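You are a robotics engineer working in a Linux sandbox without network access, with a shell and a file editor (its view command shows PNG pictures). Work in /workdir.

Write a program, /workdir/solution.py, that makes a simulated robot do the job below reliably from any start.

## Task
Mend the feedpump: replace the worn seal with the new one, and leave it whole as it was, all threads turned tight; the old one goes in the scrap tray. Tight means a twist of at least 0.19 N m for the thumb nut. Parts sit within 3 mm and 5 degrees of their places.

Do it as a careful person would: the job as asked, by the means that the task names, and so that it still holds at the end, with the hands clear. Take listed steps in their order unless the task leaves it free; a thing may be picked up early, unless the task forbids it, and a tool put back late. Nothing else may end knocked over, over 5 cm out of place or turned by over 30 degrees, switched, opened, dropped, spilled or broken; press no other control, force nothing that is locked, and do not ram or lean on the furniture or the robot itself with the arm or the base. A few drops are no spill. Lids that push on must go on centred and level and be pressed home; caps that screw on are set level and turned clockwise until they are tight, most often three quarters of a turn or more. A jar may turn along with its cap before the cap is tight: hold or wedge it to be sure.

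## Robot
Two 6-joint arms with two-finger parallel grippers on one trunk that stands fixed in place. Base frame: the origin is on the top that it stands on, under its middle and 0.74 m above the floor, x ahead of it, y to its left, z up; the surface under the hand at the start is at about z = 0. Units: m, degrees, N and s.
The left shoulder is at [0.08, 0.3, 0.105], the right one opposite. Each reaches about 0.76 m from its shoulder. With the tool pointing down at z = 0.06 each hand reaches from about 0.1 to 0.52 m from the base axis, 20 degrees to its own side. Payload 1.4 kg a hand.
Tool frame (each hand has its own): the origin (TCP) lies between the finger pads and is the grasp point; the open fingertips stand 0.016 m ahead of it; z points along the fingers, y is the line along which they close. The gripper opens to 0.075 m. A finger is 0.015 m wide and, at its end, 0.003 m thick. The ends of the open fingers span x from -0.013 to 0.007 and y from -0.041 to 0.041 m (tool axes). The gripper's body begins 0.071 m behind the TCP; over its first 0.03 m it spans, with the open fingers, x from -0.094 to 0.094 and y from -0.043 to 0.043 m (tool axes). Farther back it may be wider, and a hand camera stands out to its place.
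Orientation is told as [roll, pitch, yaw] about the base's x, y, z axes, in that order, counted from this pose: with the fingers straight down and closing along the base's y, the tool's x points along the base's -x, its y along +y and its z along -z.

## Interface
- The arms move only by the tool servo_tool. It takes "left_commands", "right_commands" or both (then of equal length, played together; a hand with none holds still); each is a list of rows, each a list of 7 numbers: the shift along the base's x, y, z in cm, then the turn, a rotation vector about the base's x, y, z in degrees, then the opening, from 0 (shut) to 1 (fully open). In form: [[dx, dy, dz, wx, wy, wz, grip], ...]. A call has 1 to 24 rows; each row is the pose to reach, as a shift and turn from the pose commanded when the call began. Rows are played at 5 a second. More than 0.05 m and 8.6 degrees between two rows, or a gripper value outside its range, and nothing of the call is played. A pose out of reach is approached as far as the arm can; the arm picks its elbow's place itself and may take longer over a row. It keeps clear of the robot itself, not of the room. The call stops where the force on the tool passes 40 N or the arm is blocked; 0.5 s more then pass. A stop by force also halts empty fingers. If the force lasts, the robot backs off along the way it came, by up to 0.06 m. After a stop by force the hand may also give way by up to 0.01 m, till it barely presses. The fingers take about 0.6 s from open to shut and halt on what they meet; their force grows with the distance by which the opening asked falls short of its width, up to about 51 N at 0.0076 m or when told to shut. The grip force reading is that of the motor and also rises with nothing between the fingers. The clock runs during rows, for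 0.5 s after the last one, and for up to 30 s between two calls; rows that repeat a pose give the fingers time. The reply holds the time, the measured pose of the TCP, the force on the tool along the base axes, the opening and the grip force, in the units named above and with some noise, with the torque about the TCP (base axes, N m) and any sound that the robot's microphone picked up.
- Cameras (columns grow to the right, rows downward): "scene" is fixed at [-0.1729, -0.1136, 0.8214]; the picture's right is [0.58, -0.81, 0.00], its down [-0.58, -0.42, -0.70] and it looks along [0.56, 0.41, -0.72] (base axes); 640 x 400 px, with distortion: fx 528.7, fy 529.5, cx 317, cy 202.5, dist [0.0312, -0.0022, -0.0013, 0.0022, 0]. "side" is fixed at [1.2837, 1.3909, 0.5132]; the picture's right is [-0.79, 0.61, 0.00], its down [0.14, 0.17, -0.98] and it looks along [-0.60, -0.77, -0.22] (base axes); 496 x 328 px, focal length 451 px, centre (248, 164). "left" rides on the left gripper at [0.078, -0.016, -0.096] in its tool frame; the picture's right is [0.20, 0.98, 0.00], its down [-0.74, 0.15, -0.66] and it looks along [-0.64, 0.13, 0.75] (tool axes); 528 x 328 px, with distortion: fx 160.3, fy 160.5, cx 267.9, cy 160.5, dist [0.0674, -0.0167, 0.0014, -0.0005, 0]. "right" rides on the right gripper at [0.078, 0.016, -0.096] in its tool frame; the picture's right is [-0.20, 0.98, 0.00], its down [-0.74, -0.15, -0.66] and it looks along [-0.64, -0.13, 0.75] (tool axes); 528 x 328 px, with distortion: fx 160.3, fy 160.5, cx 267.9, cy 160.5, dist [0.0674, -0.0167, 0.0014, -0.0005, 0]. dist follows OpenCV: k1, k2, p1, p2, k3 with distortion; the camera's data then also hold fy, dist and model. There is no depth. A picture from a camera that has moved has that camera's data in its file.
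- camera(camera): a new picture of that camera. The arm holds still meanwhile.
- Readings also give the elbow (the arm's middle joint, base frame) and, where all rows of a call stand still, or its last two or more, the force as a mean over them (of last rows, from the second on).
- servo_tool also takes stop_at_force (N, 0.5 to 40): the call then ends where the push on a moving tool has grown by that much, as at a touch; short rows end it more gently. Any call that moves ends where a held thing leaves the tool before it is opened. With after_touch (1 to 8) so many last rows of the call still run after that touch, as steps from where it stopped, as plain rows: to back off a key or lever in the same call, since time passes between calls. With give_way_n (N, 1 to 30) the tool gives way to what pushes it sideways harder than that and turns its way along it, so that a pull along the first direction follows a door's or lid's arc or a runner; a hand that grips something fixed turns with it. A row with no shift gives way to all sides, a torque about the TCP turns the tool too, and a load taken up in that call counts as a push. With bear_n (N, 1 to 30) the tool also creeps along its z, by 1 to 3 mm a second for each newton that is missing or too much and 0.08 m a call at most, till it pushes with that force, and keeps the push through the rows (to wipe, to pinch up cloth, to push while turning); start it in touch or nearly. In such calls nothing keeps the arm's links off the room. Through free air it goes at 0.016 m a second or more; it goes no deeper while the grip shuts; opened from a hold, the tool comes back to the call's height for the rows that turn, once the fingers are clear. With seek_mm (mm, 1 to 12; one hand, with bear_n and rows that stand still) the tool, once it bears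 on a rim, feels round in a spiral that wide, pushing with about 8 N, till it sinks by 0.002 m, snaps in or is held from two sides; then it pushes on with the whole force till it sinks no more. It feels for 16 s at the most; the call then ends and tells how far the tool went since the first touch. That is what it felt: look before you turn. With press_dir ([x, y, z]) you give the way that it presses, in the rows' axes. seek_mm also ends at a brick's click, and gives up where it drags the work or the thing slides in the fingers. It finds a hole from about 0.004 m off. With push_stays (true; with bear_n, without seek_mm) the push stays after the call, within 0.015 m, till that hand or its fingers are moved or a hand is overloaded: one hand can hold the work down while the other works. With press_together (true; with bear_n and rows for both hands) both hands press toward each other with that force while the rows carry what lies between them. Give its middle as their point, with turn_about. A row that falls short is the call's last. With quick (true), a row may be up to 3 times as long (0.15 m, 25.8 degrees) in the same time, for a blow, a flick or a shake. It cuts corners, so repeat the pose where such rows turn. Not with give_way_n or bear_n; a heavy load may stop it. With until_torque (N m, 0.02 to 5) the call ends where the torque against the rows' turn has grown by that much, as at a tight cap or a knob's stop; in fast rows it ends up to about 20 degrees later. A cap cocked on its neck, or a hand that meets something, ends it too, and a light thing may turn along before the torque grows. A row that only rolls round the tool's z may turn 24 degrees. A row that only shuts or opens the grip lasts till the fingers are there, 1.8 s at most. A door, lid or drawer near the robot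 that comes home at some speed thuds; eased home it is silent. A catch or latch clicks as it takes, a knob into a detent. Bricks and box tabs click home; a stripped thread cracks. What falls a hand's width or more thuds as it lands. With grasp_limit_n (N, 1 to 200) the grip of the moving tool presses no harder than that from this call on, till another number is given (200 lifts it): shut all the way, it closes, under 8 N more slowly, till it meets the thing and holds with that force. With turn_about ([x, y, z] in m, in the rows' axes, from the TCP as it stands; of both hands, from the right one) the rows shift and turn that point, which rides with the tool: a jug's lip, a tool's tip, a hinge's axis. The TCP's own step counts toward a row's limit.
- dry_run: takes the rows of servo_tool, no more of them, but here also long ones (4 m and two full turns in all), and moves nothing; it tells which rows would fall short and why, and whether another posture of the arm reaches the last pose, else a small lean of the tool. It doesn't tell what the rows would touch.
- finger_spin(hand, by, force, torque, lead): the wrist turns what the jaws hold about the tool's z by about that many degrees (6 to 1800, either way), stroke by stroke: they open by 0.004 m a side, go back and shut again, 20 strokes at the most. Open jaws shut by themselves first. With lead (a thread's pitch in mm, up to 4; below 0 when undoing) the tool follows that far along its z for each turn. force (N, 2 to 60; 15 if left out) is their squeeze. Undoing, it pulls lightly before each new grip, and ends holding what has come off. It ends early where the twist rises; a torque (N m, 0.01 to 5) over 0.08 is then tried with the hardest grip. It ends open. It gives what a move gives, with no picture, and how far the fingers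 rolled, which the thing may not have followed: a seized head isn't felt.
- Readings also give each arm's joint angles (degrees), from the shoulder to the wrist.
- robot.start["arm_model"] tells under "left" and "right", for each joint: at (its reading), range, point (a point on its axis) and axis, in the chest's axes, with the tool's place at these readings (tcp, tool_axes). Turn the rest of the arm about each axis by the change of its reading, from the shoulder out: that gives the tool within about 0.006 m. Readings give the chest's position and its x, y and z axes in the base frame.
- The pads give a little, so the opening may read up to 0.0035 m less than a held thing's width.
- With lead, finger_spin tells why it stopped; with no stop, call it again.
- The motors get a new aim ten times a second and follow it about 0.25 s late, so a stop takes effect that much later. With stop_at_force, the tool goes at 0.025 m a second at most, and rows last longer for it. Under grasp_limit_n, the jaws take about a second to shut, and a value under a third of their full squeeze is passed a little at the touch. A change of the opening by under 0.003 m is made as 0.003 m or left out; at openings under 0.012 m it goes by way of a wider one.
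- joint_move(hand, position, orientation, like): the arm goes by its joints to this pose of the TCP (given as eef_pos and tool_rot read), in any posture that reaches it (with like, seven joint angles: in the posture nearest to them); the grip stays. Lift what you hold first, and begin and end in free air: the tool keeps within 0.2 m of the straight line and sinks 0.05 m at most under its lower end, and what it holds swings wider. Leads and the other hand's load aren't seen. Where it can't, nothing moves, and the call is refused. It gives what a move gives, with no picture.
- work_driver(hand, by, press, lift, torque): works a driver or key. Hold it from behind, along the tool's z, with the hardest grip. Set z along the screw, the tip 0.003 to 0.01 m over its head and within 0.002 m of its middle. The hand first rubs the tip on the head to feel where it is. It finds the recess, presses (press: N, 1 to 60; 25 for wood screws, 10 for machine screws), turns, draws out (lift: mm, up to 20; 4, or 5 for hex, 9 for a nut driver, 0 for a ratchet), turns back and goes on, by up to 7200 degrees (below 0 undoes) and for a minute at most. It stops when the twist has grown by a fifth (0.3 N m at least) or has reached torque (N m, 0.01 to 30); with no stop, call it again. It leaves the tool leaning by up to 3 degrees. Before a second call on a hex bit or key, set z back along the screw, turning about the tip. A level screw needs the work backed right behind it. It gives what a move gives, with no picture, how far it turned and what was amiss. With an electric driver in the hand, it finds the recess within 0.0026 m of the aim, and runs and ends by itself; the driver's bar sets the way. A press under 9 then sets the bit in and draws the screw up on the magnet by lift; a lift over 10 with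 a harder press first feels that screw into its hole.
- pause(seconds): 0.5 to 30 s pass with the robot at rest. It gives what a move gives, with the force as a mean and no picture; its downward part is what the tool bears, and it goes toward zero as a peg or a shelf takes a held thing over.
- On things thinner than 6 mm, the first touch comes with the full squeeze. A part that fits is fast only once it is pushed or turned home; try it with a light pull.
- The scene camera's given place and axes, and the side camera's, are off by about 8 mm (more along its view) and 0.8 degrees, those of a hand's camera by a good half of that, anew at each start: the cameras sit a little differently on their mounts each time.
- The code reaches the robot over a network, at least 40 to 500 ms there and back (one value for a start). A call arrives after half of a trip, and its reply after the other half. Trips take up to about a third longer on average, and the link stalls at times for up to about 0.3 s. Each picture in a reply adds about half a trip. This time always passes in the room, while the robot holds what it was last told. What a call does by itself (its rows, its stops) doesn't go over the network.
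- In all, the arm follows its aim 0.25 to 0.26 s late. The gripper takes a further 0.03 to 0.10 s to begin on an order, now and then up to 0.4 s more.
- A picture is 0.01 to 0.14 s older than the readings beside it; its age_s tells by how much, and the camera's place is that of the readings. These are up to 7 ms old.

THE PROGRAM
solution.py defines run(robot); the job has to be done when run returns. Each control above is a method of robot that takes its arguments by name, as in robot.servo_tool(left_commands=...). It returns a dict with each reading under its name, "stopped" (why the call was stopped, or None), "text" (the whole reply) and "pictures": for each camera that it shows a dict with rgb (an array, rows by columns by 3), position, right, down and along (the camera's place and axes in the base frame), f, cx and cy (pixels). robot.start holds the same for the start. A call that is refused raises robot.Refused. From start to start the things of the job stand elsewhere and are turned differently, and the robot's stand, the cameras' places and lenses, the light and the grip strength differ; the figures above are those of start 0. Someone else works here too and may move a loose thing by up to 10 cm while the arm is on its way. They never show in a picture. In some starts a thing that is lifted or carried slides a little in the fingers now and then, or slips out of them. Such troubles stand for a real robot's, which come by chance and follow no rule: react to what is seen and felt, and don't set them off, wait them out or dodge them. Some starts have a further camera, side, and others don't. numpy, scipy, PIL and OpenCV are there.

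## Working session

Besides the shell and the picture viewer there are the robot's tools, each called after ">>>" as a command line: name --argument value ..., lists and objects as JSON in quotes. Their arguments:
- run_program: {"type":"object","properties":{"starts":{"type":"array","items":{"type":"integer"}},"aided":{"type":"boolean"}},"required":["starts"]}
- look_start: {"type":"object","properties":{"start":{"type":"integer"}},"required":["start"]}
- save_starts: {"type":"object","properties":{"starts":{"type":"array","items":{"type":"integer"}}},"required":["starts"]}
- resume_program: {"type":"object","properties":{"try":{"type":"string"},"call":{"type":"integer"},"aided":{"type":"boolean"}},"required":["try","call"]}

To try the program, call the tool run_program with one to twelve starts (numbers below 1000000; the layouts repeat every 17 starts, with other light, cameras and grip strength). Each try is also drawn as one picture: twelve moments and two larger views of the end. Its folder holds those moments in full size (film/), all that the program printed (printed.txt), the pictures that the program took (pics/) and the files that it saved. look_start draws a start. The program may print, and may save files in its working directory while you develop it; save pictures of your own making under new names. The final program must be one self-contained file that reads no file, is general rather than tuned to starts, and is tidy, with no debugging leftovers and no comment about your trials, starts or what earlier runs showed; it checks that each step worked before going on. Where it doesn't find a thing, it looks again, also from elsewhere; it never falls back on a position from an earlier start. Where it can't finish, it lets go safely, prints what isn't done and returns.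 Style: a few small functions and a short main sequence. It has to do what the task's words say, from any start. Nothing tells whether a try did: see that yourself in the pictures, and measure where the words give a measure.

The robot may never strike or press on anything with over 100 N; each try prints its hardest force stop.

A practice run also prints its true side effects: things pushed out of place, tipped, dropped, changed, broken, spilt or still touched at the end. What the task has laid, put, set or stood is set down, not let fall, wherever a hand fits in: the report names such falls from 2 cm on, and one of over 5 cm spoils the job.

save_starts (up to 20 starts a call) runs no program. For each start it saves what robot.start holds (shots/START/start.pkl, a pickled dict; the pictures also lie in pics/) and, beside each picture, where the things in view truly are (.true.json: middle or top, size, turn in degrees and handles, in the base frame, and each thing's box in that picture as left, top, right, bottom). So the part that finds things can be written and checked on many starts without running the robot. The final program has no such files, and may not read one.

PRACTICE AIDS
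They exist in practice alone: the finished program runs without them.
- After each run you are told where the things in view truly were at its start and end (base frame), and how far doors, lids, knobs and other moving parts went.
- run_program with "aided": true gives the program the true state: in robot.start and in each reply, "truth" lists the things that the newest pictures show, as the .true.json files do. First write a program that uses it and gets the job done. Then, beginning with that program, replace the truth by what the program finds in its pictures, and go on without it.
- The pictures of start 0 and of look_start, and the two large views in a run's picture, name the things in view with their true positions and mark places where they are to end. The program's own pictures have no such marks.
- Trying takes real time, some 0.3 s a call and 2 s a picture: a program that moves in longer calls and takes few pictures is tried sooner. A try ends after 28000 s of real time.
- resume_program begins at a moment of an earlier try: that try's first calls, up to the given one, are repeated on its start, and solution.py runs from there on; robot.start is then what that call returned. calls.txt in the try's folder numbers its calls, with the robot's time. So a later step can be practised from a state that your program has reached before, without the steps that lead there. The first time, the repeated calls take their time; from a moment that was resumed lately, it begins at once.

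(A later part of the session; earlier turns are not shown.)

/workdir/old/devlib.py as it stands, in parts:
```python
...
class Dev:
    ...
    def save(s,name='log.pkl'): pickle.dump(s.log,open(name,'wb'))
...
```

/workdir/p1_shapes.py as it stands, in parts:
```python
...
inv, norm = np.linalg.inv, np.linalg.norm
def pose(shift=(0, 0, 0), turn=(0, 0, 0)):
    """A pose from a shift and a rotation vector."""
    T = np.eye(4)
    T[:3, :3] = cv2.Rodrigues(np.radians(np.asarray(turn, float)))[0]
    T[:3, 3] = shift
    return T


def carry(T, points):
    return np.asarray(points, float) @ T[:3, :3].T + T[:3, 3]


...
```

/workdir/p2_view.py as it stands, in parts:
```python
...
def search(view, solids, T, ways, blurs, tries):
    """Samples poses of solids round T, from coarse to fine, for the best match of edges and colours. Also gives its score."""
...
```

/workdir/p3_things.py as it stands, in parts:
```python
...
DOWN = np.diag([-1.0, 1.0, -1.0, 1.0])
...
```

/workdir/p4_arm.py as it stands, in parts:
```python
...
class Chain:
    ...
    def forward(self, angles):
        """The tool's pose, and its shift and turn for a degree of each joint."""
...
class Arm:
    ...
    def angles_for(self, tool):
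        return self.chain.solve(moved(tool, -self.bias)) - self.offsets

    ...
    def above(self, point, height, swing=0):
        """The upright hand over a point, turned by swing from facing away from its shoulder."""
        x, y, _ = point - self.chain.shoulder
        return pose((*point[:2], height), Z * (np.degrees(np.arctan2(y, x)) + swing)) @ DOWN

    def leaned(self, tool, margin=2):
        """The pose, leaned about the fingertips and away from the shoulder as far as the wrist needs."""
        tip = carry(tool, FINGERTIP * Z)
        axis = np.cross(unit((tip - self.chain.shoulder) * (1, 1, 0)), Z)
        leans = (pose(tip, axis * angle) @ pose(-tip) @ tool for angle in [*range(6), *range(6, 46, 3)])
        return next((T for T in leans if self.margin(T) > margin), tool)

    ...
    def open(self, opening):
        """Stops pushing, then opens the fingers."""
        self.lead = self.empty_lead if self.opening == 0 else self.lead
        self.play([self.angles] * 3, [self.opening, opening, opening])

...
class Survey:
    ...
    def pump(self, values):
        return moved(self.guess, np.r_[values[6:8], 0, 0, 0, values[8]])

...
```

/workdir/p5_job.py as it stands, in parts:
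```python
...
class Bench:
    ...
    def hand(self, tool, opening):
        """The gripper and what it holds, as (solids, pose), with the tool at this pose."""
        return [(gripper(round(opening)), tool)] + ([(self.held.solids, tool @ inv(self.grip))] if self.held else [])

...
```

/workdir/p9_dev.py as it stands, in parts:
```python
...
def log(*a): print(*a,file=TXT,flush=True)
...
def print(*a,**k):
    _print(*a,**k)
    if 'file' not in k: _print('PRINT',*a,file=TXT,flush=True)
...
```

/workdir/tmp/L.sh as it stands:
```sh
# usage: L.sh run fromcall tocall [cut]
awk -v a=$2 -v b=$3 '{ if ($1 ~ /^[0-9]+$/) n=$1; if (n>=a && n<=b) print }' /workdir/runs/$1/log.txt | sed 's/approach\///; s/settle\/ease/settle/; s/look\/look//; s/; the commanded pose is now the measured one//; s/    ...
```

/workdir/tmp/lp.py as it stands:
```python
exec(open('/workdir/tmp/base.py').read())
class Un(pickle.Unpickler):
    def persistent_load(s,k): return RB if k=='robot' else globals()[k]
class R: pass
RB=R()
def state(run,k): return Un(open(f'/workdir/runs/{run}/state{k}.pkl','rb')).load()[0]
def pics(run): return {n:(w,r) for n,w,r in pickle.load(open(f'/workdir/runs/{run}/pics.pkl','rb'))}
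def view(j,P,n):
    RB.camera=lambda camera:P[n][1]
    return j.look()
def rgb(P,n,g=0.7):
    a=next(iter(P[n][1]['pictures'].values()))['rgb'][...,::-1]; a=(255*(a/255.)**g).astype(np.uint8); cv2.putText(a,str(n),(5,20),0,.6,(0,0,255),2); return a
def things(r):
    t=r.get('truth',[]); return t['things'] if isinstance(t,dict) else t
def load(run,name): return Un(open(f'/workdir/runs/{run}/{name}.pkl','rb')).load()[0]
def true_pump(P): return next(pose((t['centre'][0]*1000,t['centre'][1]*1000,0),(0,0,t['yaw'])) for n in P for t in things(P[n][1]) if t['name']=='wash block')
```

```bash
cd /workdir/tmp; sh L.sh 032_start202 135 171 190 "PIC|fit_pump" | cut -c1-170| head -70; echo; sh L.sh 032_start219 100 330 170 "PIC|fit_pump|travel|lift|let_go|align|grasp" | head -90
```

```text
135 t440 free/grasp/travel/move [ -76.2 -100.2 151.2][ -0.6 -15.8 -179.9] F [ 0 -1 -3] w51.9 g0 
136 t441 free/grasp/travel [ 27.3 2.7 170.4][ -0.9 -20.1 -179.8] F [3 3 2] w51.9 g0 
137 t443 free/grasp/travel/move [ 33.6 0.4 133.3][ 0. -19.1 179.8] F [2 2 2] w51.9 g0 
138 t446 free/grasp/settle [ 32.8 0.1 133.1][ -0.1 -20. -179.8] F [0 0 0] w51.9 g0 
 . settle lead [ 0. -0. -0.1 -0. 0. 0.1] miss [ 0.1 -0.3 0.1 0. -0.1 0.1]
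140 t452 free/grasp/settle [32.6 -0.4 83. ][ 0.2 -19.9 180. ] F [ 0 -1 0] w51.9 g0 
 . settle lead [ 0. -0.2 0. -0.2 0.1 0.2] miss [-0.4 -0.1 0. -0.1 0.2 0. ]
141 t454 free/grasp/hold/hold/shut [32.4 -0. 83. ][ 0. -20. -179.9] F [0 0 0] w39.7 g58 
 . hold pump head part in tool [-23.4 0. 30.7]
142 t457 lift/move [ 34.1 -0.7 147.7][ 0.5 -19.2 -179.9] F [-1 0 -5] w39.7 g57 
143 t460 lift/settle [ 38.2 -2.6 150.2][ 1.3 -17.7 179.3] F [-3 -1 -7] w39.7 g57 
144 t463 lift/settle [ 33.7 -1.1 158.9][ 0.3 -19.6 180. ] F [ 0 0 -6] w39.7 g57 
 . settle lead [ 0. -1. -1. -1.3 -0.8 -0. ] miss [-1.1 -1.2 0.1 -0.4 0.3 0. ]
 . free_spot [-220. -120. 0.][ 0. 0. -0.]
145 t465 set_down/bring/travel/move [ 32.4 -0.7 178.9][ -0.3 -20.2 -179.7] F [-2 -3 -7] w39.7 g57 
146 t471 set_down/bring/travel [-160.4 -98. 107.3][ 1. -18.6 -179.7] F [ 0 -4 -6] w39.7 g57 
147 t472 set_down/bring/travel [-180.5 -123.7 92.9][ 0.9 -18.8 -179.4] F [-1 -6 -6] w39.7 g57 
148 t474 set_down/bring/travel/move [-185.4 -123.3 65.4][ 0.8 -19.9 -179.4] F [ 1 1 -3] w39.7 g57 
 . bring [0.67, 0.73, 0.73, 0.73, 0.34, 0.31] [-23.4 0. 30.7]
150 t478 set_down/settle [-186.2 -121.9 59.4][ 0.8 -19.7 -179.8] F [ 0 -1 -5] w39.7 g57 
 . settle lead [ 0.1 -1. -1. -1.6 -0. 0.1] miss [-1.9 -1.3 -0.4 -0.3 0.7 0.3]
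151 t483 set_down/touch_down/ease [-189.4 -120.8 33.6][ 0.4 -21.4 179.8] F [ 0 -2 5] w39.7 g57 
 . touch_down 12.8
PRINT take off the pump head: the pump head would not stand there
152 t485 recover/get_clear/lift/move [-188.2 -121. 46.1][ 0.6 -20.3 179.8] F [ 0 -4 -6] w39.7 g57 
153 t488 recover/get_clear/lift/settle [-188.5 -120.8 48. ][ 0.4 -20.5 179.6] F [ 0 2 -4] w39.7 g58 
154 t491 recover/get_clear/lift/settle [-186.5 -121.5 52.3][ 0.5 -20.9 179.7] F [ 0 0 -5] w39.7 g56 
155 t494 recover/get_clear/lift/settle [-191. -121. 55.7][ 0.3 -21.7 -179.9] F [ 0 1 -4] w39.7 g57 
 . settle lead [-0.1 -1.7 -0.9 -2. -0.1 0.1] miss [-0.1 1.6 2. 0.3 -0.1 0.3]
 . free_spot [ 40. -140. 0.][ 0. 0. -60.]
PRINT take off the pump head: the hand finds no clear way
156 t501 recover/get_clear/lift/move [-189.9 -119.8 66.7][ 0.4 -21. 180. ] F [ 0 -1 -6] w39.7 g57 
157 t504 recover/get_clear/lift/settle [-190.6 -119.7 72.6][ 0.3 -21.4 179.9] F [ 0 1 -6] w39.7 g57 
158 t507 recover/get_clear/lift/settle [-190. -122.2 75.9][ 0.3 -21.7 -179.9] F [-1 1 -5] w39.7 g57 
 . settle lead [-0.1 -1.8 -1.5 -1.7 -0.2 -0.1] miss [-1.3 -1. 0.2 0. 0. -0. ]
 . free_spot [ 40. -140. 0.][ 0. 0. -60.]
PRINT take off the pump head: the hand finds no clear way
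159 t514 recover/get_clear/lift/move [-190.9 -122. 91.6][ 0.4 -21.4 -179.9] F [-1 0 -6] w39.7 g57 
 . free_spot [ 40. -140. 0.][ 0. 0. -60.]
PRINT take off the pump head: the hand finds no clear way
160 t522 recover/get_clear/lift/move [-191. -121.5 108.5][ 0.3 -21.2 180. ] F [ 0 -5 -8] w39.7 g57 
 . free_spot [ 40. -140. 0.][ 0. 0. -60.]
PRINT take off the pump head: the hand finds no clear way
161 t530 recover/get_clear/lift/move [-192.4 -121.5 128.4][ 0.3 -21.7 -179.9] F [ 0 -1 -7] w39.7 g57 
 . free_spot [ 40. -140. 0.][ 0. 0. -60.]
PRINT take off the pump head: the hand finds no clear way
==== step 5 let go call 161 cpu 109
162 t537 give_up/get_clear/lift/move [-192.8 -121.6 151.6][ 0.3 -22.3 -179.8] F [ 0 -3 -6] w39.7 g57 
 . free_spot [ 40. -140. 0.][ 0. 0. -60.]
PRINT let go: the hand finds no clear way
163 t545 give_up/get_clear/lift/move [-193. -121.6 179.5][ 0.2 -23.5 -179.7] F [-1 -6 -9] w39.7 g57 
 . free_spot [ 40. -140. 0.][ 0. 0. -60.]
PRINT let go: the hand finds no clear way
164 t554 give_up/get_clear/lift/move [-192. -121.5 206.8][ 0. -24.5 -179.7] F [ 0 -2 -6] w39.7 g57 
 . free_spot [ 40. -140. 0.][ 0. 0. -60.]
PRINT let go: the hand finds no clear way
165 t563 give_up/get_clear/lift/move [-189.6 -121.2 232.7][ -0.1 -25.3 -179.7] F [ 0 -7 -10] w39.7 g57 
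 . free_spot [ 40. -140. 0.][ 0. 0. -60.]
PRINT let go: the hand finds no clear way
166 t572 give_up/get_clear/lift/move [-186.5 -120.2 256.1][ -0.2 -26.8 -179.7] F [ 0 -3 -7] w39.7 g57 
 . free_spot [ 40. -140. 0.][ 0. 0. -60.]
PRINT let go: the hand finds no clear way
167 t581 give_up/get_clear/lift/move [-184.9 -119.5 270.3][ -0.4 -28.6 -179.5] F [-1 -2 -9] w39.7 g57 
168 t584 give_up/get_clear/lift/settle [-181.9 -120.2 277.4][ -0.6 -29.4 -179.5] F [2 6 1] w39.7 g57 
169 t587 give_up/get_clear/lift/settle [-185.5 -120.3 272.5][ -0.6 -29.2 -179.2] F [ 0 -1 -5] w39.7 g57 
170 t590 give_up/get_clear/lift/settle [-185.2 -120.8 279.8][ -0.5 -30.3 -179.7] F [ 0 -2 -6] w39.7 g57 
171 t593 give_up/get_clear/lift/settle [-186.1 -119.7 275.8][ -0.6 -29.9 -179.4] F [-1 0 -5] w39.7 g57 
 . settle lead [ 0.1 -1.7 -0.7 -3. 0. 0.1] miss [0.6 0.4 0. 0.1 0. 0.1]
 . free_spot [ 40. -140. 0.][ 0. 0. -60.]
PRINT let go: the hand finds no clear way

100 t328 free/unscrew/spin [-28.6 1.4 132.3][ 0.2 -0.2 -111.1] F [3 5 3] w24.4 g33 
101 t331 free/unscrew/spin [-28.6 -0.8 131.8][-0.2 -0.1 40.1] F [3 3 2] w38.4 g0 
102 t334 free/unscrew/spin [-28.6 0.7 132.4][ -0.1 -0.1 -111.3] F [2 3 2] w24.5 g34 
103 t337 free/unscrew/spin [-28.8 -1.4 131.5][-0.3 -0.2 40.1] F [0 0 0] w38.5 g0 
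104 t341 free/unscrew/spin [-29. 1.3 133. ][ 0.1 -0.2 -111.3] F [2 4 3] w24.6 g33 
105 t344 free/unscrew/spin [-28. -1. 132.3][-0.6 -0.3 40. ] F [0 1 1] w37.6 g0 
106 t345 free/unscrew/spin/rise/move [-28. -1.5 155.5][-0.3 -0.3 40.1] F [-2 -2 -3] w37.6 g0 
 . settle lead [-0.2 0. -0.3 -0. -0.2 -0. ] miss [-1. -1.1 -0.1 -0.3 -0.2 0.1]
 . settle lead [-0.1 -0.3 0.1 -0.1 -0.1 0. ] miss [ 1.1 0.5 0.2 -0. 0.1 -0.1]
 . hold thumb nut part in tool [ 0.4 0. 20.1]
112 t361 free/unscrew/comes_off/ease [-26.8 -0.5 147.2][-0.1 -0.1 29.7] F [1 0 0] w24.1 g57 
 . free_spot [-140. 20. 0.][ 0. 0. 15.]
 . bring [0.63] [ 0.4 0. 20.1]
117 t372 set_down/settle [-139.5 20.2 34.9][ 0. -0.1 44.8] F [0 0 0] w24.1 g57 
 . settle lead [-0.1 -0.1 -0.3 0.2 -0.3 -0.1] miss [-0.1 -0.3 -0.2 0.1 -0.2 -0.1]
118 t376 set_down/touch_down/ease [-140.8 21.3 26.8][ 0.6 0.6 45. ] F [1 2 5] w24.1 g57 
 . touch_down 6.7
==== step 3 take off the clamp bar call 120 cpu 72
 . settle lead [-0.3 -0.3 0.1 -0.2 -0.1 -0.1] miss [-1.1 0.6 0. 0. 0. 0.1]
 . settle lead [-0.2 -0.1 -0.1 -0.2 -0.1 0.1] miss [ 0.2 0.6 -1. -0. -0.2 0.3]
 . hold clamp bar part in tool [-2.5 0. 21.6]
 . free_spot [ -60. -100. 0.][0. 0. 0.]
 . bring [0.74] [-2.5 0. 21.6]
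133 t411 set_down/settle [ -51.1 -100.4 34.5][ -0.2 -14.7 -179.8] F [ 0 0 -1] w24.8 g57 
 . settle lead [-0.1 -0.3 -0.1 -0.3 0.1 0.1] miss [-0.3 -0.9 -0.7 -0.3 0.2 0. ]
134 t415 set_down/touch_down/ease [ -54.8 -100.1 22.8][ -0.5 -16.1 -180. ] F [ 0 -1 4] w24.8 g57 
 . touch_down 2.5
==== step 4 take off the pump head call 136 cpu 75
 . settle lead [-0.1 0.1 -0.3 0.2 -0.1 -0.1] miss [ 0.3 0.1 -0. 0.2 -0.1 -0.3]
 . settle lead [ 0. -0.1 0.1 -0.2 -0.1 0.1] miss [ 0.5 -0.1 0.8 -0.1 0.1 0.1]
 . hold pump head part in tool [-23.5 -0. 31.4]
 . settle lead [-0.1 -1.1 -1.1 -1.6 -0.9 0.1] miss [-0.1 -0.3 0.6 0.1 -0.2 0.1]
 . free_spot [-220. -120. 0.][0. 0. 0.]
 . bring [0.74, 0.84, 0.84, 0.83, 0.82, 0.23] [-23.5 -0. 31.4]
153 t459 set_down/settle [-187.2 -121.7 60.8][ 0.7 -19.8 179.9] F [ 0 1 -5] w39.8 g57 
 . settle lead [-0.1 -1.3 -0.7 -2. -0.2 0.1] miss [-1.7 -0. 0.2 -0.2 0.7 0.2]
154 t464 set_down/touch_down/ease [-187.4 -121.4 33.1][ 0.3 -21.1 179.9] F [-1 -3 2] w39.8 g58 
 . touch_down 11.6
==== step 5 take off the seal collar call 156 cpu 79
 . settle lead [-0.1 0.3 -0.5 0.2 -0. -0.2] miss [-1.2 -0.5 -0.9 0.2 -0.1 -0.2]
 . settle lead [-0. -0.1 -0.2 0. 0.1 0.2] miss [ 0.7 0.8 -0.3 -0.1 0.2 0.3]
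 . hold seal collar part in tool [ 0.9 0. 19.6]
 . free_spot [ 40. -140. 0.][ 0. 0. 45.]
 . bring [0.49] [ 0.9 0. 19.6]
167 t497 set_down/settle [ 39.4 -140.5 34.9][ 0. 0.1 -135.1] F [-1 0 0] w20.6 g57 
 . settle lead [ 0. -0.2 -0.1 -0.1 0.1 0. ] miss [ 0.1 -0.1 0.3 -0. -0. -0.2]
168 t501 set_down/touch_down/ease [ 38.6 -140.8 17.1][ -0.4 -0.1 -134.9] F [0 1 2] w20.6 g57 
 . touch_down -2.6
==== step 6 scrap the worn seal call 170 cpu 87
 . settle lead [-0.1 -0.2 0.1 -0.3 -0. 0.1] miss [ 0.1 -0.1 1.2 -0.1 -0.1 0. ]
 . settle lead [-0.2 -0. -0.1 -0.3 -0.1 -0.1] miss [-0.9 -0.4 -0.3 -0.1 -0. -0.1]
 . hold worn seal part in tool [-0.2 -0. 19.6]
 . check scrap tray True [0.74, 0.74, 0.74, 0.57, 0.23, 0.74] [194.3 -0.2 -10.9][ 0. 0. -0.1]
 . bring [] [-0.2 -0. 19.6]
184 t539 scrap/set_down/settle [195. 0.8 35.4][-0.4 -0.2 89.9] F [1 1 0] w19.7 g57 
 . settle lead [ 0.2 -0. 0.2 -0.3 0.1 0.4] miss [ 1.2 -0.9 0.8 0.2 -0.2 0.1]
185 t543 scrap/set_down/touch_down/ease [193.6 0.4 18.6][-0.6 -0.6 89.9] F [1 0 3] w19.7 g57 
 . touch_down -1.0
==== step 7 fit the new seal call 187 cpu 96
190 t558 pick_up/settle [-233.9 -12.6 41.6][ 0.1 -0. 86.3] F [0 1 0] w32.8 g0 
 . settle lead [-0. 0.3 -0.6 0.1 -0.1 -0.1] miss [ 1.2 -0.6 0.1 0.1 -0. -0.2]
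 . check new seal True [0.29, 0.24, 0.43, 0.78, 0.76, 0.78] [-236.5 -1.7 0. ][ 0. 0. 71.6]
193 t569 pick_up/settle [-236.3 -1.7 38. ][-0.3 0.1 71.7] F [-1 -1 -1] w32.8 g0 
194 t572 pick_up/settle [-237.5 -1.8 44.6][ 0.4 -0.2 71.6] F [-2 -2 -2] w32.8 g0 
195 t574 pick_up/settle [-235. -1.8 40.2][-0.3 0.1 71.3] F [ 0 -1 1] w32.8 g0 
 . settle lead [-0. 0.3 -1. 0.3 -0.2 -0.2] miss [-0.1 -1.5 -1.3 -0.3 0.2 -0.2]
 . check new seal True [0.74, 0.62, 0.73, 0.63, 0.62, 0.57] [-234.2 -4.1 0. ][ 0. 0. 71.6]
197 t580 pick_up/touch_down/ease [-235.6 -2.5 27.4][ 1.2 0.4 71.6] F [3 3 5] w32.8 g1 
 . touch_down 10.9
 . check new seal True [0.95, 0.5, 0.95, 0.52, 0.51, 0.53] [-237.4 -10.4 10.9][ 0. 0. 71.6]
PRINT fit the new seal: the fingers did not get down beside the new seal
199 t583 recover/get_clear/open [-236.6 -1.3 28.3][ 1.7 0.4 71.7] F [-1 -3 0] w42.7 g0 
200 t587 recover/get_clear/back_off/ease [-238.3 0.2 57. ][ 2.3 0.5 71.8] F [2 3 1] w42.7 g0 
202 t596 pick_up/settle [-237.7 -12.5 38.4][-0.3 0. 56.7] F [ 0 -2 -1] w32.8 g0 
203 t599 pick_up/settle [-236.3 -10.3 38.5][-0.4 -0.2 56.4] F [ 0 -1 -2] w32.8 g0 
204 t602 pick_up/settle [-237.2 -10.7 42. ][-0.1 0.2 56.7] F [-2 -4 -1] w32.8 g0 
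 . settle lead [-0.2 -0.6 -0.3 0. 0.1 0. ] miss [-0.3 -0.2 0.5 0. 0.2 0.2]
 . check new seal True [0.77, 0.77, 0.43, 0.72, 0.61, 0.77] [-230.9 -5.6 0. ][ 0. 0. 71.6]
206 t608 pick_up/touch_down/ease [-234.3 -9.5 26.2][ 0.9 1.4 56.6] F [ 0 -1 1] w32.8 g0 
 . touch_down 9.7
 . check new seal True [0.93, 0.49, 0.93, 0.93, 0.54, 0.94] [-235. -8.2 9.7][ 0. 0. 71.6]
208 t613 pick_up/ease [-235.2 -6.7 28.4][ 0.4 0.1 56.3] F [ 0 0 -1] w32.8 g0 
209 t614 pick_up/hold/hold/shut [-235.5 -6.8 28.6][ 0.5 0.1 56.3] F [1 0 0] w19.4 g57 
 . hold new seal part in tool [ 0.8 0. 18.9]
 . bring [] [ 0.8 0. 18.9]
 . settle lead [-0.3 0.3 -0.8 0.5 -0.2 -0.1] miss [-0.2 0.2 -0.1 0.2 -0.1 0.1]
 . settle lead [-0.3 0.1 -0.6 0.5 -0.3 -0. ] miss [ 0.7 0.3 0. -0.1 -0. 0. ]
 . settle lead [-0.3 0.1 -0.7 0.4 -0.2 -0. ] miss [-0.8 -0.4 -0.3 -0.1 0.2 0. ]
 . settle lead [-0.3 0. -0.6 0.4 -0.2 -0.1] miss [ 0.3 0.7 0.1 0. -0. -0. ]
224 t651 put_on/ease [ -2.6 1. 109. ][ -0.2 -0.4 179.8] F [ 1 -1 0] w19.4 g56 
```

View /workdir/runs/032_start202/film.png

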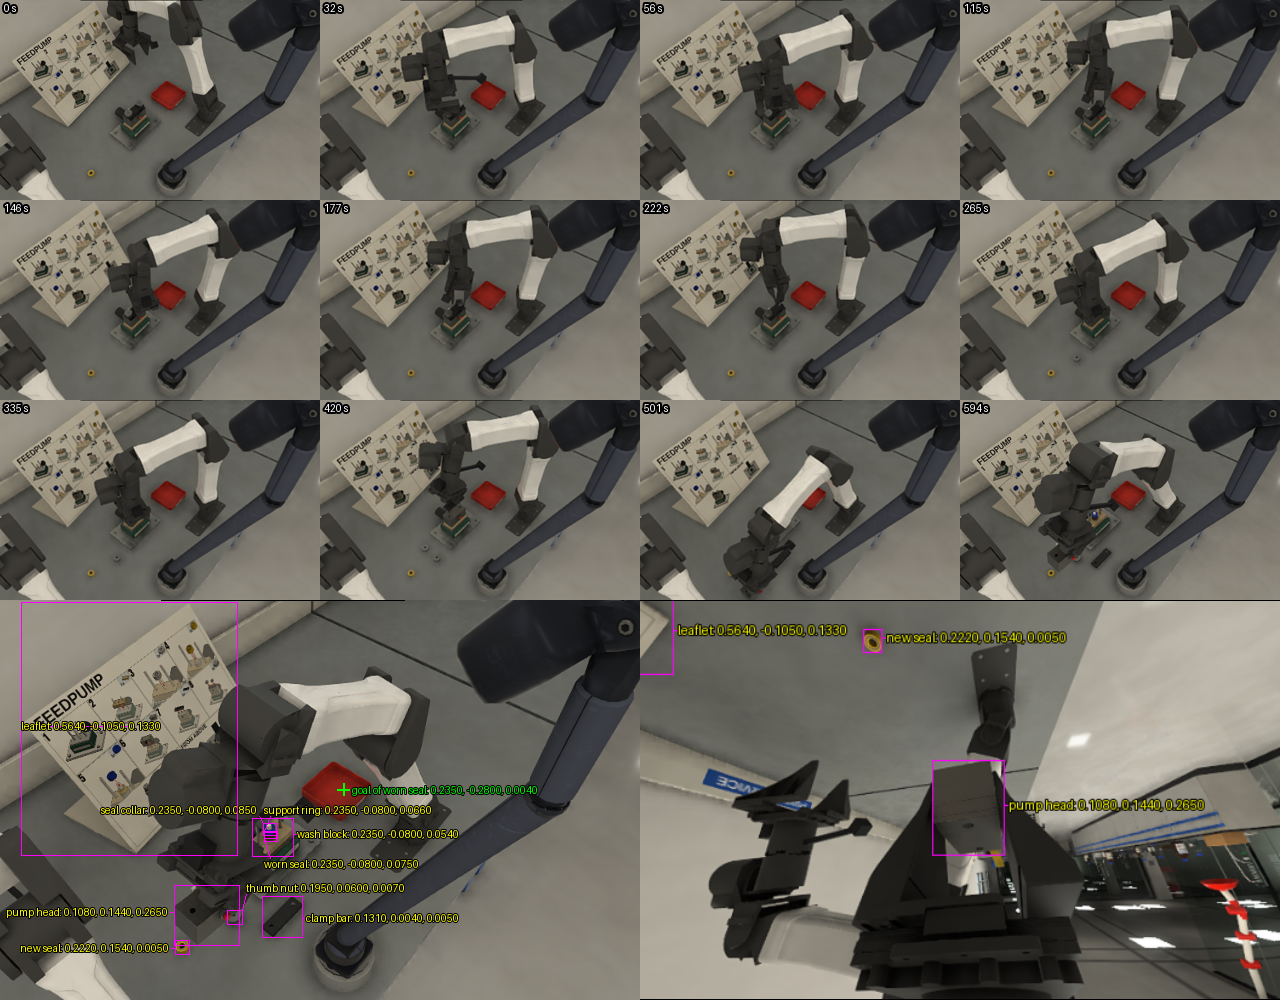

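```bash
cd /workdir/tmp; cat > q5.py <<'E'
exec(open('lp.py').read())
import re,matplotlib
rows=[]
for d in sorted(glob.glob('/workdir/runs/03[012]_start*'))+sorted(glob.glob('/workdir/runs/02[4579]_start*')):
    try: j=load(d.split('/')[-1],'state1')
    except Exception as e:
        try: j=load(d.split('/')[-1],'cycle1')
        except Exception as e: continue
    if j.arm is None: continue
    P=j.pump.at; sh=j.arm.chain.shoulder; r0=norm((P[:3,3]-sh)[:2]); L=open(d+'/log.txt').read().split('\n'); out=[]
    for a,b in zip(L,L[1:]):
        if '. touch_down' in b and ('set_down' in a or 'pick_up/touch' in a) and 'put_right' not in a and 'recover' not in a:
            p=np.array(re.search(r'\[([^\]]*)\]',a).group(1).split(),float); w=float(re.search(r' w([\d.]+)',a).group(1))
            q=carry(P,p)-sh; r=norm(q[:2]); az=np.degrees(np.arctan2(q[1],q[0])-np.arctan2(*(P[:3,3]-sh)[1::-1]))
            out.append((r-r0,az,float(b.split()[-1]),'set_down' in a,w>38 and 'set_down' in a,p[0],p[1]))
    if len(out)<5: continue
    o=np.array(out,float); A=np.c_[np.ones(len(o)),o[:,0]/100]; c=np.linalg.lstsq(A,o[:,2],rcond=None)[0]
    print(d[-12:],j.arm.hand[0],'r0 %.0f'%r0,'off',j.arm.offsets.round(1),'fit',c.round(1),'res %.1f'%np.std(o[:,2]-A@c),'range %.0f %.0f'%(o[:,2].min(),o[:,2].max()),'dr %.0f %.0f'%(o[:,0].min(),o[:,0].max()))
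    rows.append(np.c_[o,np.full(len(o),r0)])
o=np.vstack(rows); np.save('td.npy',o)
A=np.c_[np.ones(len(o)),o[:,0]/100,o[:,3],o[:,4]]; c=np.linalg.lstsq(A,o[:,2],rcond=None)[0]; print(c,np.std(o[:,2]),np.std(o[:,2]-A@c),len(o))
E
sed -i 's/,matplotlib//' q5.py; python3 q5.py
```

```text
/030_start36 l r0 267 off [-0.  -1.5  1.5  1.8  1.8 -2.9] fit [1.5 1.5] res 3.7 range -3 10 dr -142 120
/030_start37 l r0 295 off [ 0.2 -2.3  2.1  0.1  0.8  2.9] fit [1.  1.6] res 2.6 range -5 2 dr -144 5
/030_start38 l r0 269 off [ 0.1 -1.3  1.6  1.5  0.5  1.3] fit [0.9 1.6] res 0.8 range -2 2 dr -122 55
/030_start39 l r0 277 off [-0.1 -2.   1.8 -1.3 -1.4 -1.4] fit [0.4 2.7] res 1.5 range -5 2 dr -143 57
/030_start41 l r0 274 off [ 0.1 -2.4  2.2 -1.2  0.8 -0.2] fit [0.5 2. ] res 1.9 range -5 2 dr -144 57
/030_start42 l r0 293 off [ 0.  -2.9  2.8 -2.   1.4 -1. ] fit [0.  3.3] res 3.3 range -5 8 dr -109 155
/030_start43 l r0 258 off [ 0.2 -2.4  2.9  2.5  1.7  0.5] fit [3.7 5.6] res 2.0 range -5 8 dr -139 58
/030_start44 l r0 249 off [-0.1 -1.4  1.6  2.7 -0.1 -0.5] fit [0.7 1.2] res 1.9 range -0 6 dr -0 180
/030_start45 l r0 298 off [ 0.1 -1.6  1.4  0.2 -0.1  3.3] fit [1.2 2. ] res 1.6 range -4 4 dr -148 108
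/030_start47 l r0 268 off [-0.1 -1.6  1.8  1.2  0.5 -3.9] fit [0.8 1.4] res 0.7 range -2 3 dr -121 102
/030_start49 r r0 280 off [ 0.  -0.9  0.8 -0.4  0.7  0.2] fit [1.8 1.7] res 1.8 range 0 7 dr -94 116
031_start200 l r0 268 off [-0.1 -1.4  1.6  1.4  0.5 -5.8] fit [0.7 1.6] res 1.2 range -2 4 dr -136 106
031_start203 l r0 301 off [-0.  -2.8  2.7 -2.1 -0.8  0.7] fit [0.6 3.7] res 1.5 range -6 3 dr -137 73
031_start204 l r0 341 off [ 0.1 -2.   1.8 -3.4  1.7 -0.9] fit [1.2 2.2] res 1.2 range -4 4 dr -130 119
031_start205 l r0 278 off [ 0.  -1.4  1.  -0.8  0.8 -2.1] fit [1.3 1.9] res 1.1 range -3 3 dr -144 99
031_start206 l r0 268 off [ 0.  -1.2  1.4  1.7  1.9 -3.4] fit [0.5 1.6] res 0.9 range -2 3 dr -142 113
031_start207 l r0 302 off [ 0.2 -0.9  0.9  0.   0.8  2.8] fit [0.3 1.3] res 0.5 range -2 1 dr -143 79
031_start208 l r0 267 off [ 0.1 -1.8  1.8  1.5  0.4 -0.7] fit [1.6 2.5] res 1.6 range -3 6 dr -137 150
031_start209 l r0 278 off [-0.1 -1.9  1.8 -1.2 -1.2 -1.2] fit [0.7 2.4] res 1.1 range -4 4 dr -144 116
031_start210 l r0 324 off [-0.  -1.9  2.2  0.4 -0.7  2.1] fit [1.4 1.8] res 1.7 range -4 4 dr -192 120
031_start211 l r0 282 off [ 0.  -0.9  0.6 -1.2  0.8 -0.9] fit [0.7 0.6] res 1.8 range -2 6 dr -145 101
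032_start108 l r0 320 off [-0.  -2.5  2.9  0.5 -1.   0.4] fit [1.  2.5] res 2.4 range -4 9 dr -105 160
032_start201 l r0 256 off [-0.1 -0.8  0.9  1.1  0.7 -3. ] fit [0.1 1.3] res 0.8 range -1 3 dr -105 173
032_start212 l r0 301 off [ 0.1 -1.2  0.9 -1.8  1.4  0.2] fit [0.3 1.3] res 1.5 range -3 4 dr -139 154
032_start213 l r0 263 off [ 0.  -1.2  1.8  2.4  1.8 -2. ] fit [0.6 1.1] res 0.7 range -1 3 dr -122 188
032_start214 l r0 249 off [-0.  -1.4  1.8  2.6 -0.1  0.1] fit [1.3 0.8] res 1.8 range -1 5 dr -105 180
032_start215 l r0 294 off [ 0.1 -2.7  2.6 -0.  -0.3  2.5] fit [1.8 3.8] res 1.7 range -6 10 dr -149 186
032_start216 l r0 294 off [-0.  -1.   1.2  1.4  0.3 -2.8] fit [0.5 1. ] res 0.9 range -2 4 dr -148 149
032_start217 l r0 267 off [-0.1 -1.7  1.9  1.2  0.4 -5.7] fit [0.7 1.7] res 1.2 range -2 4 dr -123 133
032_start218 l r0 248 off [-0.  -2.4  2.4  1.1  0.9 -3.3] fit [0.3 3.4] res 1.6 range -4 8 dr -107 180
032_start219 r r0 269 off [-0.  -2.6  2.8 -0.4  0.4 -2.1] fit [1.6 4.2] res 2.5 range -4 12 dr -99 206
032_start220 l r0 310 off [-0.  -1.   0.4 -1.8 -0.8  0.8] fit [0.6 1.1] res 0.6 range -2 1 dr -145 74
s/025_start0 l r0 346 off [ 0.1 -0.7 -0.  -2.8  1.5 -2.8] fit [0.4 1.3] res 0.8 range -2 3 dr -113 98
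s/025_start1 l r0 280 off [ 0.  -1.2  0.8 -0.9  0.9 -2.2] fit [1.1 1.6] res 1.0 range -1 3 dr -112 72
/025_start10 l r0 245 off [-0.  -2.1  2.4  2.6 -0.2 -0.4] fit [1.1 2.3] res 1.6 range -3 5 dr -119 109
/025_start14 l r0 254 off [-0.1 -1.2  1.4  1.1  0.8 -3.5] fit [-0.2  2. ] res 1.3 range -3 4 dr -130 176
s/025_start2 l r0 268 off [ 0.  -1.1  1.3  1.8  1.9 -2.3] fit [ 2.4 -0.8] res 0.9 range 1 4 dr -4 121
s/025_start4 l r0 267 off [ 0.  -1.6  1.7  1.7  0.4 -0.7] fit [1.1 2.5] res 0.8 range -2 7 dr -122 227
027_start104 l r0 265 off [-0.  -1.5  1.8  1.6  1.9 -3.2] fit [0.8 1.9] res 2.3 range -4 8 dr -143 110
027_start108 l r0 321 off [-0.  -2.3  2.7  0.6 -0.9  0.3] fit [1.  2.1] res 2.3 range -4 8 dr -105 160
027_start113 l r0 302 off [ 0.1 -0.9  0.6  0.1 -0.2  1.9] fit [1.1 1.4] res 0.7 range -2 4 dr -147 184
027_start114 l r0 294 off [-0.  -0.9  1.2  1.4  0.6 -1.6] fit [1.  1.2] res 1.1 range -2 4 dr -154 150
027_start115 l r0 266 off [-0.1 -1.9  1.9  1.3  0.6 -4.7] fit [1.1 2.2] res 1.3 range -2 5 dr -123 138
027_start116 l r0 251 off [ 0.  -2.1  2.1  1.2  1.  -1.6] fit [0.5 2.9] res 1.3 range -3 8 dr -107 250
027_start118 l r0 311 off [-0.1 -0.8  0.5 -2.1 -0.9 -0.8] fit [0.1 0.8] res 0.6 range -2 1 dr -146 76
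027_start125 l r0 327 off [-0.  -1.2  1.4  0.5 -0.8  0.4] fit [1.1 1.1] res 1.3 range -2 3 dr -198 122
027_start142 l r0 327 off [-0.1 -1.2  1.3  0.7 -0.9 -0.5] fit [0.5 1.6] res 0.8 range -2 2 dr -111 54
027_start159 l r0 321 off [-0.1 -2.3  2.8  0.4 -1.  -0.5] fit [0.7 2.3] res 2.6 range -5 8 dr -104 162
027_start176 l r0 328 off [-0.  -0.8  0.9  0.9 -0.8  0.9] fit [0.6 0.7] res 0.8 range -2 2 dr -195 120
/029_start17 l r0 336 off [ 0.1 -2.9  2.7 -3.4  1.6 -0.7] fit [-4.2 13.6] res 0.5 range 6 8 dr 77 88
/029_start18 l r0 282 off [-0.  -0.5  0.1 -0.7  0.9 -2.8] fit [-1.3 -0.8] res 0.4 range -2 -0 dr -89 -30
/029_start20 l r0 302 off [ 0.1 -1.1  0.8 -0.1  0.6  2.9] fit [ 8.8 11.9] res 0.3 range -0 1 dr -69 -65
/029_start21 l r0 262 off [ 0.2 -3.   2.9  1.6  0.4  1.3] fit [2.  4.8] res 0.6 range 3 8 dr 53 116
/029_start23 l r0 327 off [ 0.  -1.2  1.3  0.5 -0.7  1.3] fit [-20.3  26.9] res 2.2 range 2 15 dr 80 100
/029_start25 l r0 296 off [ 0.1 -2.   1.8 -1.7  1.4 -1.5] fit [-1.9  6.3] res 0.7 range 3 6 dr 83 107
/029_start26 l r0 257 off [ 0.1 -2.3  2.5  2.9  1.8 -0.5] fit [1.4 4.1] res 0.4 range -2 4 dr -85 66
/029_start27 l r0 249 off [-0.  -1.3  1.6  2.7 -0.2  0.5] fit [-13.5  15.5] res 0.4 range 4 5 dr 111 118
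/029_start29 l r0 293 off [-0.  -1.2  1.1  1.8  0.2 -3.4] fit [2.8 0.7] res 0.6 range 2 4 dr 57 83
/029_start31 l r0 255 off [-0.  -1.2  1.1  1.3  0.8 -2.2] fit [ 2.1 -1.3] res 0.3 range 1 2 dr 34 45
/029_start32 r r0 272 off [ 0.  -2.4  2.6 -0.5  0.6 -0.1] fit [12.2 -4.1] res 0.4 range 7 8 dr 106 112
[1.11 2.24 0.11 0.42] 2.920365445505536 1.9757819616768233 714
```

```bash
cd /workdir/tmp; cat > q6.py <<'E'
exec(open('lp.py').read())
import re
rows=[]
def pts(ch,angles):
    T=np.eye(4);P=[]
    for point,axis,angle in zip(ch.points,ch.axes,angles-ch.at):
        P.append(carry(T,point)); jt=pose(point,axis*angle); jt[:3,3]-=jt[:3,:3]@point; T=T@jt
    return np.array(P+[(T@ch.tool)[:3,3]])
for d in sorted(glob.glob('/workdir/runs/03[12]_start*'))+sorted(glob.glob('/workdir/runs/02[457]_start*')):
    try: j=load(d.split('/')[-1],'state1')
    except Exception as e: continue
    if j.arm is None: continue
    P=j.pump.at; arm=j.arm; arm.bias*=0; sh=arm.chain.shoulder; r0=norm((P[:3,3]-sh)[:2]); L=open(d+'/log.txt').read().split('\n')
    a0=arm.angles_for(arm.leaned(arm.above(P[:3,3],130))); p0=pts(arm.chain,a0)
    def rr(p): return norm((p-sh)[:,:2],axis=1)*np.sign((p-sh)[:,:2]@(p[-1]-sh)[:2])
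    for a,b in zip(L,L[1:]):
        if '. touch_down' in b and ('set_down' in a or 'pick_up/touch' in a) and 'put_right' not in a and 'recover' not in a:
            m=re.findall(r'\[([^\]]*)\]',a); p=np.array(m[0].split(),float); e=np.array(m[1].split(),float); w=float(re.search(r' w([\d.]+)',a).group(1))
            T=pose(p); T[:3,:3]=Rotation.from_euler('xyz',e,degrees=True).as_matrix(); T=P@T@DOWN; an=arm.angles_for(T)
            if an[0]>900: continue
            R1,R0=rr(pts(arm.chain,an)),rr(p0); J=arm.chain.forward(an)[1]
            rows.append((float(b.split()[-1]),arm.offsets[1],arm.offsets[2],R1[-1],R0[-1],R1[2],R0[2],R1[3],R0[3],J[2,1],J[2,2],w>38 and 'set_down' in a,'set_down' in a))
o=np.array(rows,float); h,o1,o2,r,r0,e,e0,w,w0,J1,J2,head,sd=o.T; print(len(o),pts(arm.chain,a0),np.std(h))
def f(name,*cols):
    A=np.c_[(np.ones(len(h)),)+cols]; k=np.ones(len(h),bool)
    for _ in range(3): c=np.linalg.lstsq(A[k],h[k],rcond=None)[0]; res=h-A@c; k=abs(res)<4
    print(name,c.round(5).tolist(),'std %.2f %.2f'%(res[k].std(),res.std()),'max',np.sort(abs(res))[-4:])
f('z lin',o1*(r-r0)); f('shoulder',o1*(r-r0)*J1); f('shoulder+head',o1*(r-r0)*J1,head*o1*r/300)
f('both',o1*(r-r0)*J1,o2*((r-e)-(r0-e0))*J2,head*o1*r/300); f('both w',o1*(w-w0)*J1,o2*((w-e)-(w0-e0))*J2,head*o1*r/300,o1*(e-e0)*J1)
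f('avg',(o1-o2)/2*(r-r0)*J1,head*o1*r/300)
E
python3 q6.py
```

```text
466 [[ 59.9  300.1   64.1 ]
 [ 79.81 298.2  105.  ]
 [183.06 288.48 347.81]
 [433.21 264.75 369.46]
 [473.92 260.97 296.17]
 [435.26 265.08 260.17]
 [393.95 271.55 128.51]] 2.7075755895517233
z lin [0.8648, -0.01374] std 1.28 1.64 max [6.4  6.54 6.64 7.05]
shoulder [0.26499, 0.00241] std 1.40 1.75 max [7.24 7.8  8.16 8.76]
shoulder+head [0.23041, 0.00237, -0.33193] std 1.39 1.73 max [7.27 7.63 8.   8.6 ]
both [0.47917, 0.0025, 0.00173, -0.66051] std 1.36 1.65 max [6.27 6.76 6.91 7.31]
both w [0.0355, -0.01119, -0.00528, -1.01683, 0.01408] std 1.37 1.55 max [5.24 5.8  6.11 6.52]
avg [0.21688, 0.00225, -0.32037] std 1.42 1.76 max [7.29 7.89 8.19 8.92]
```

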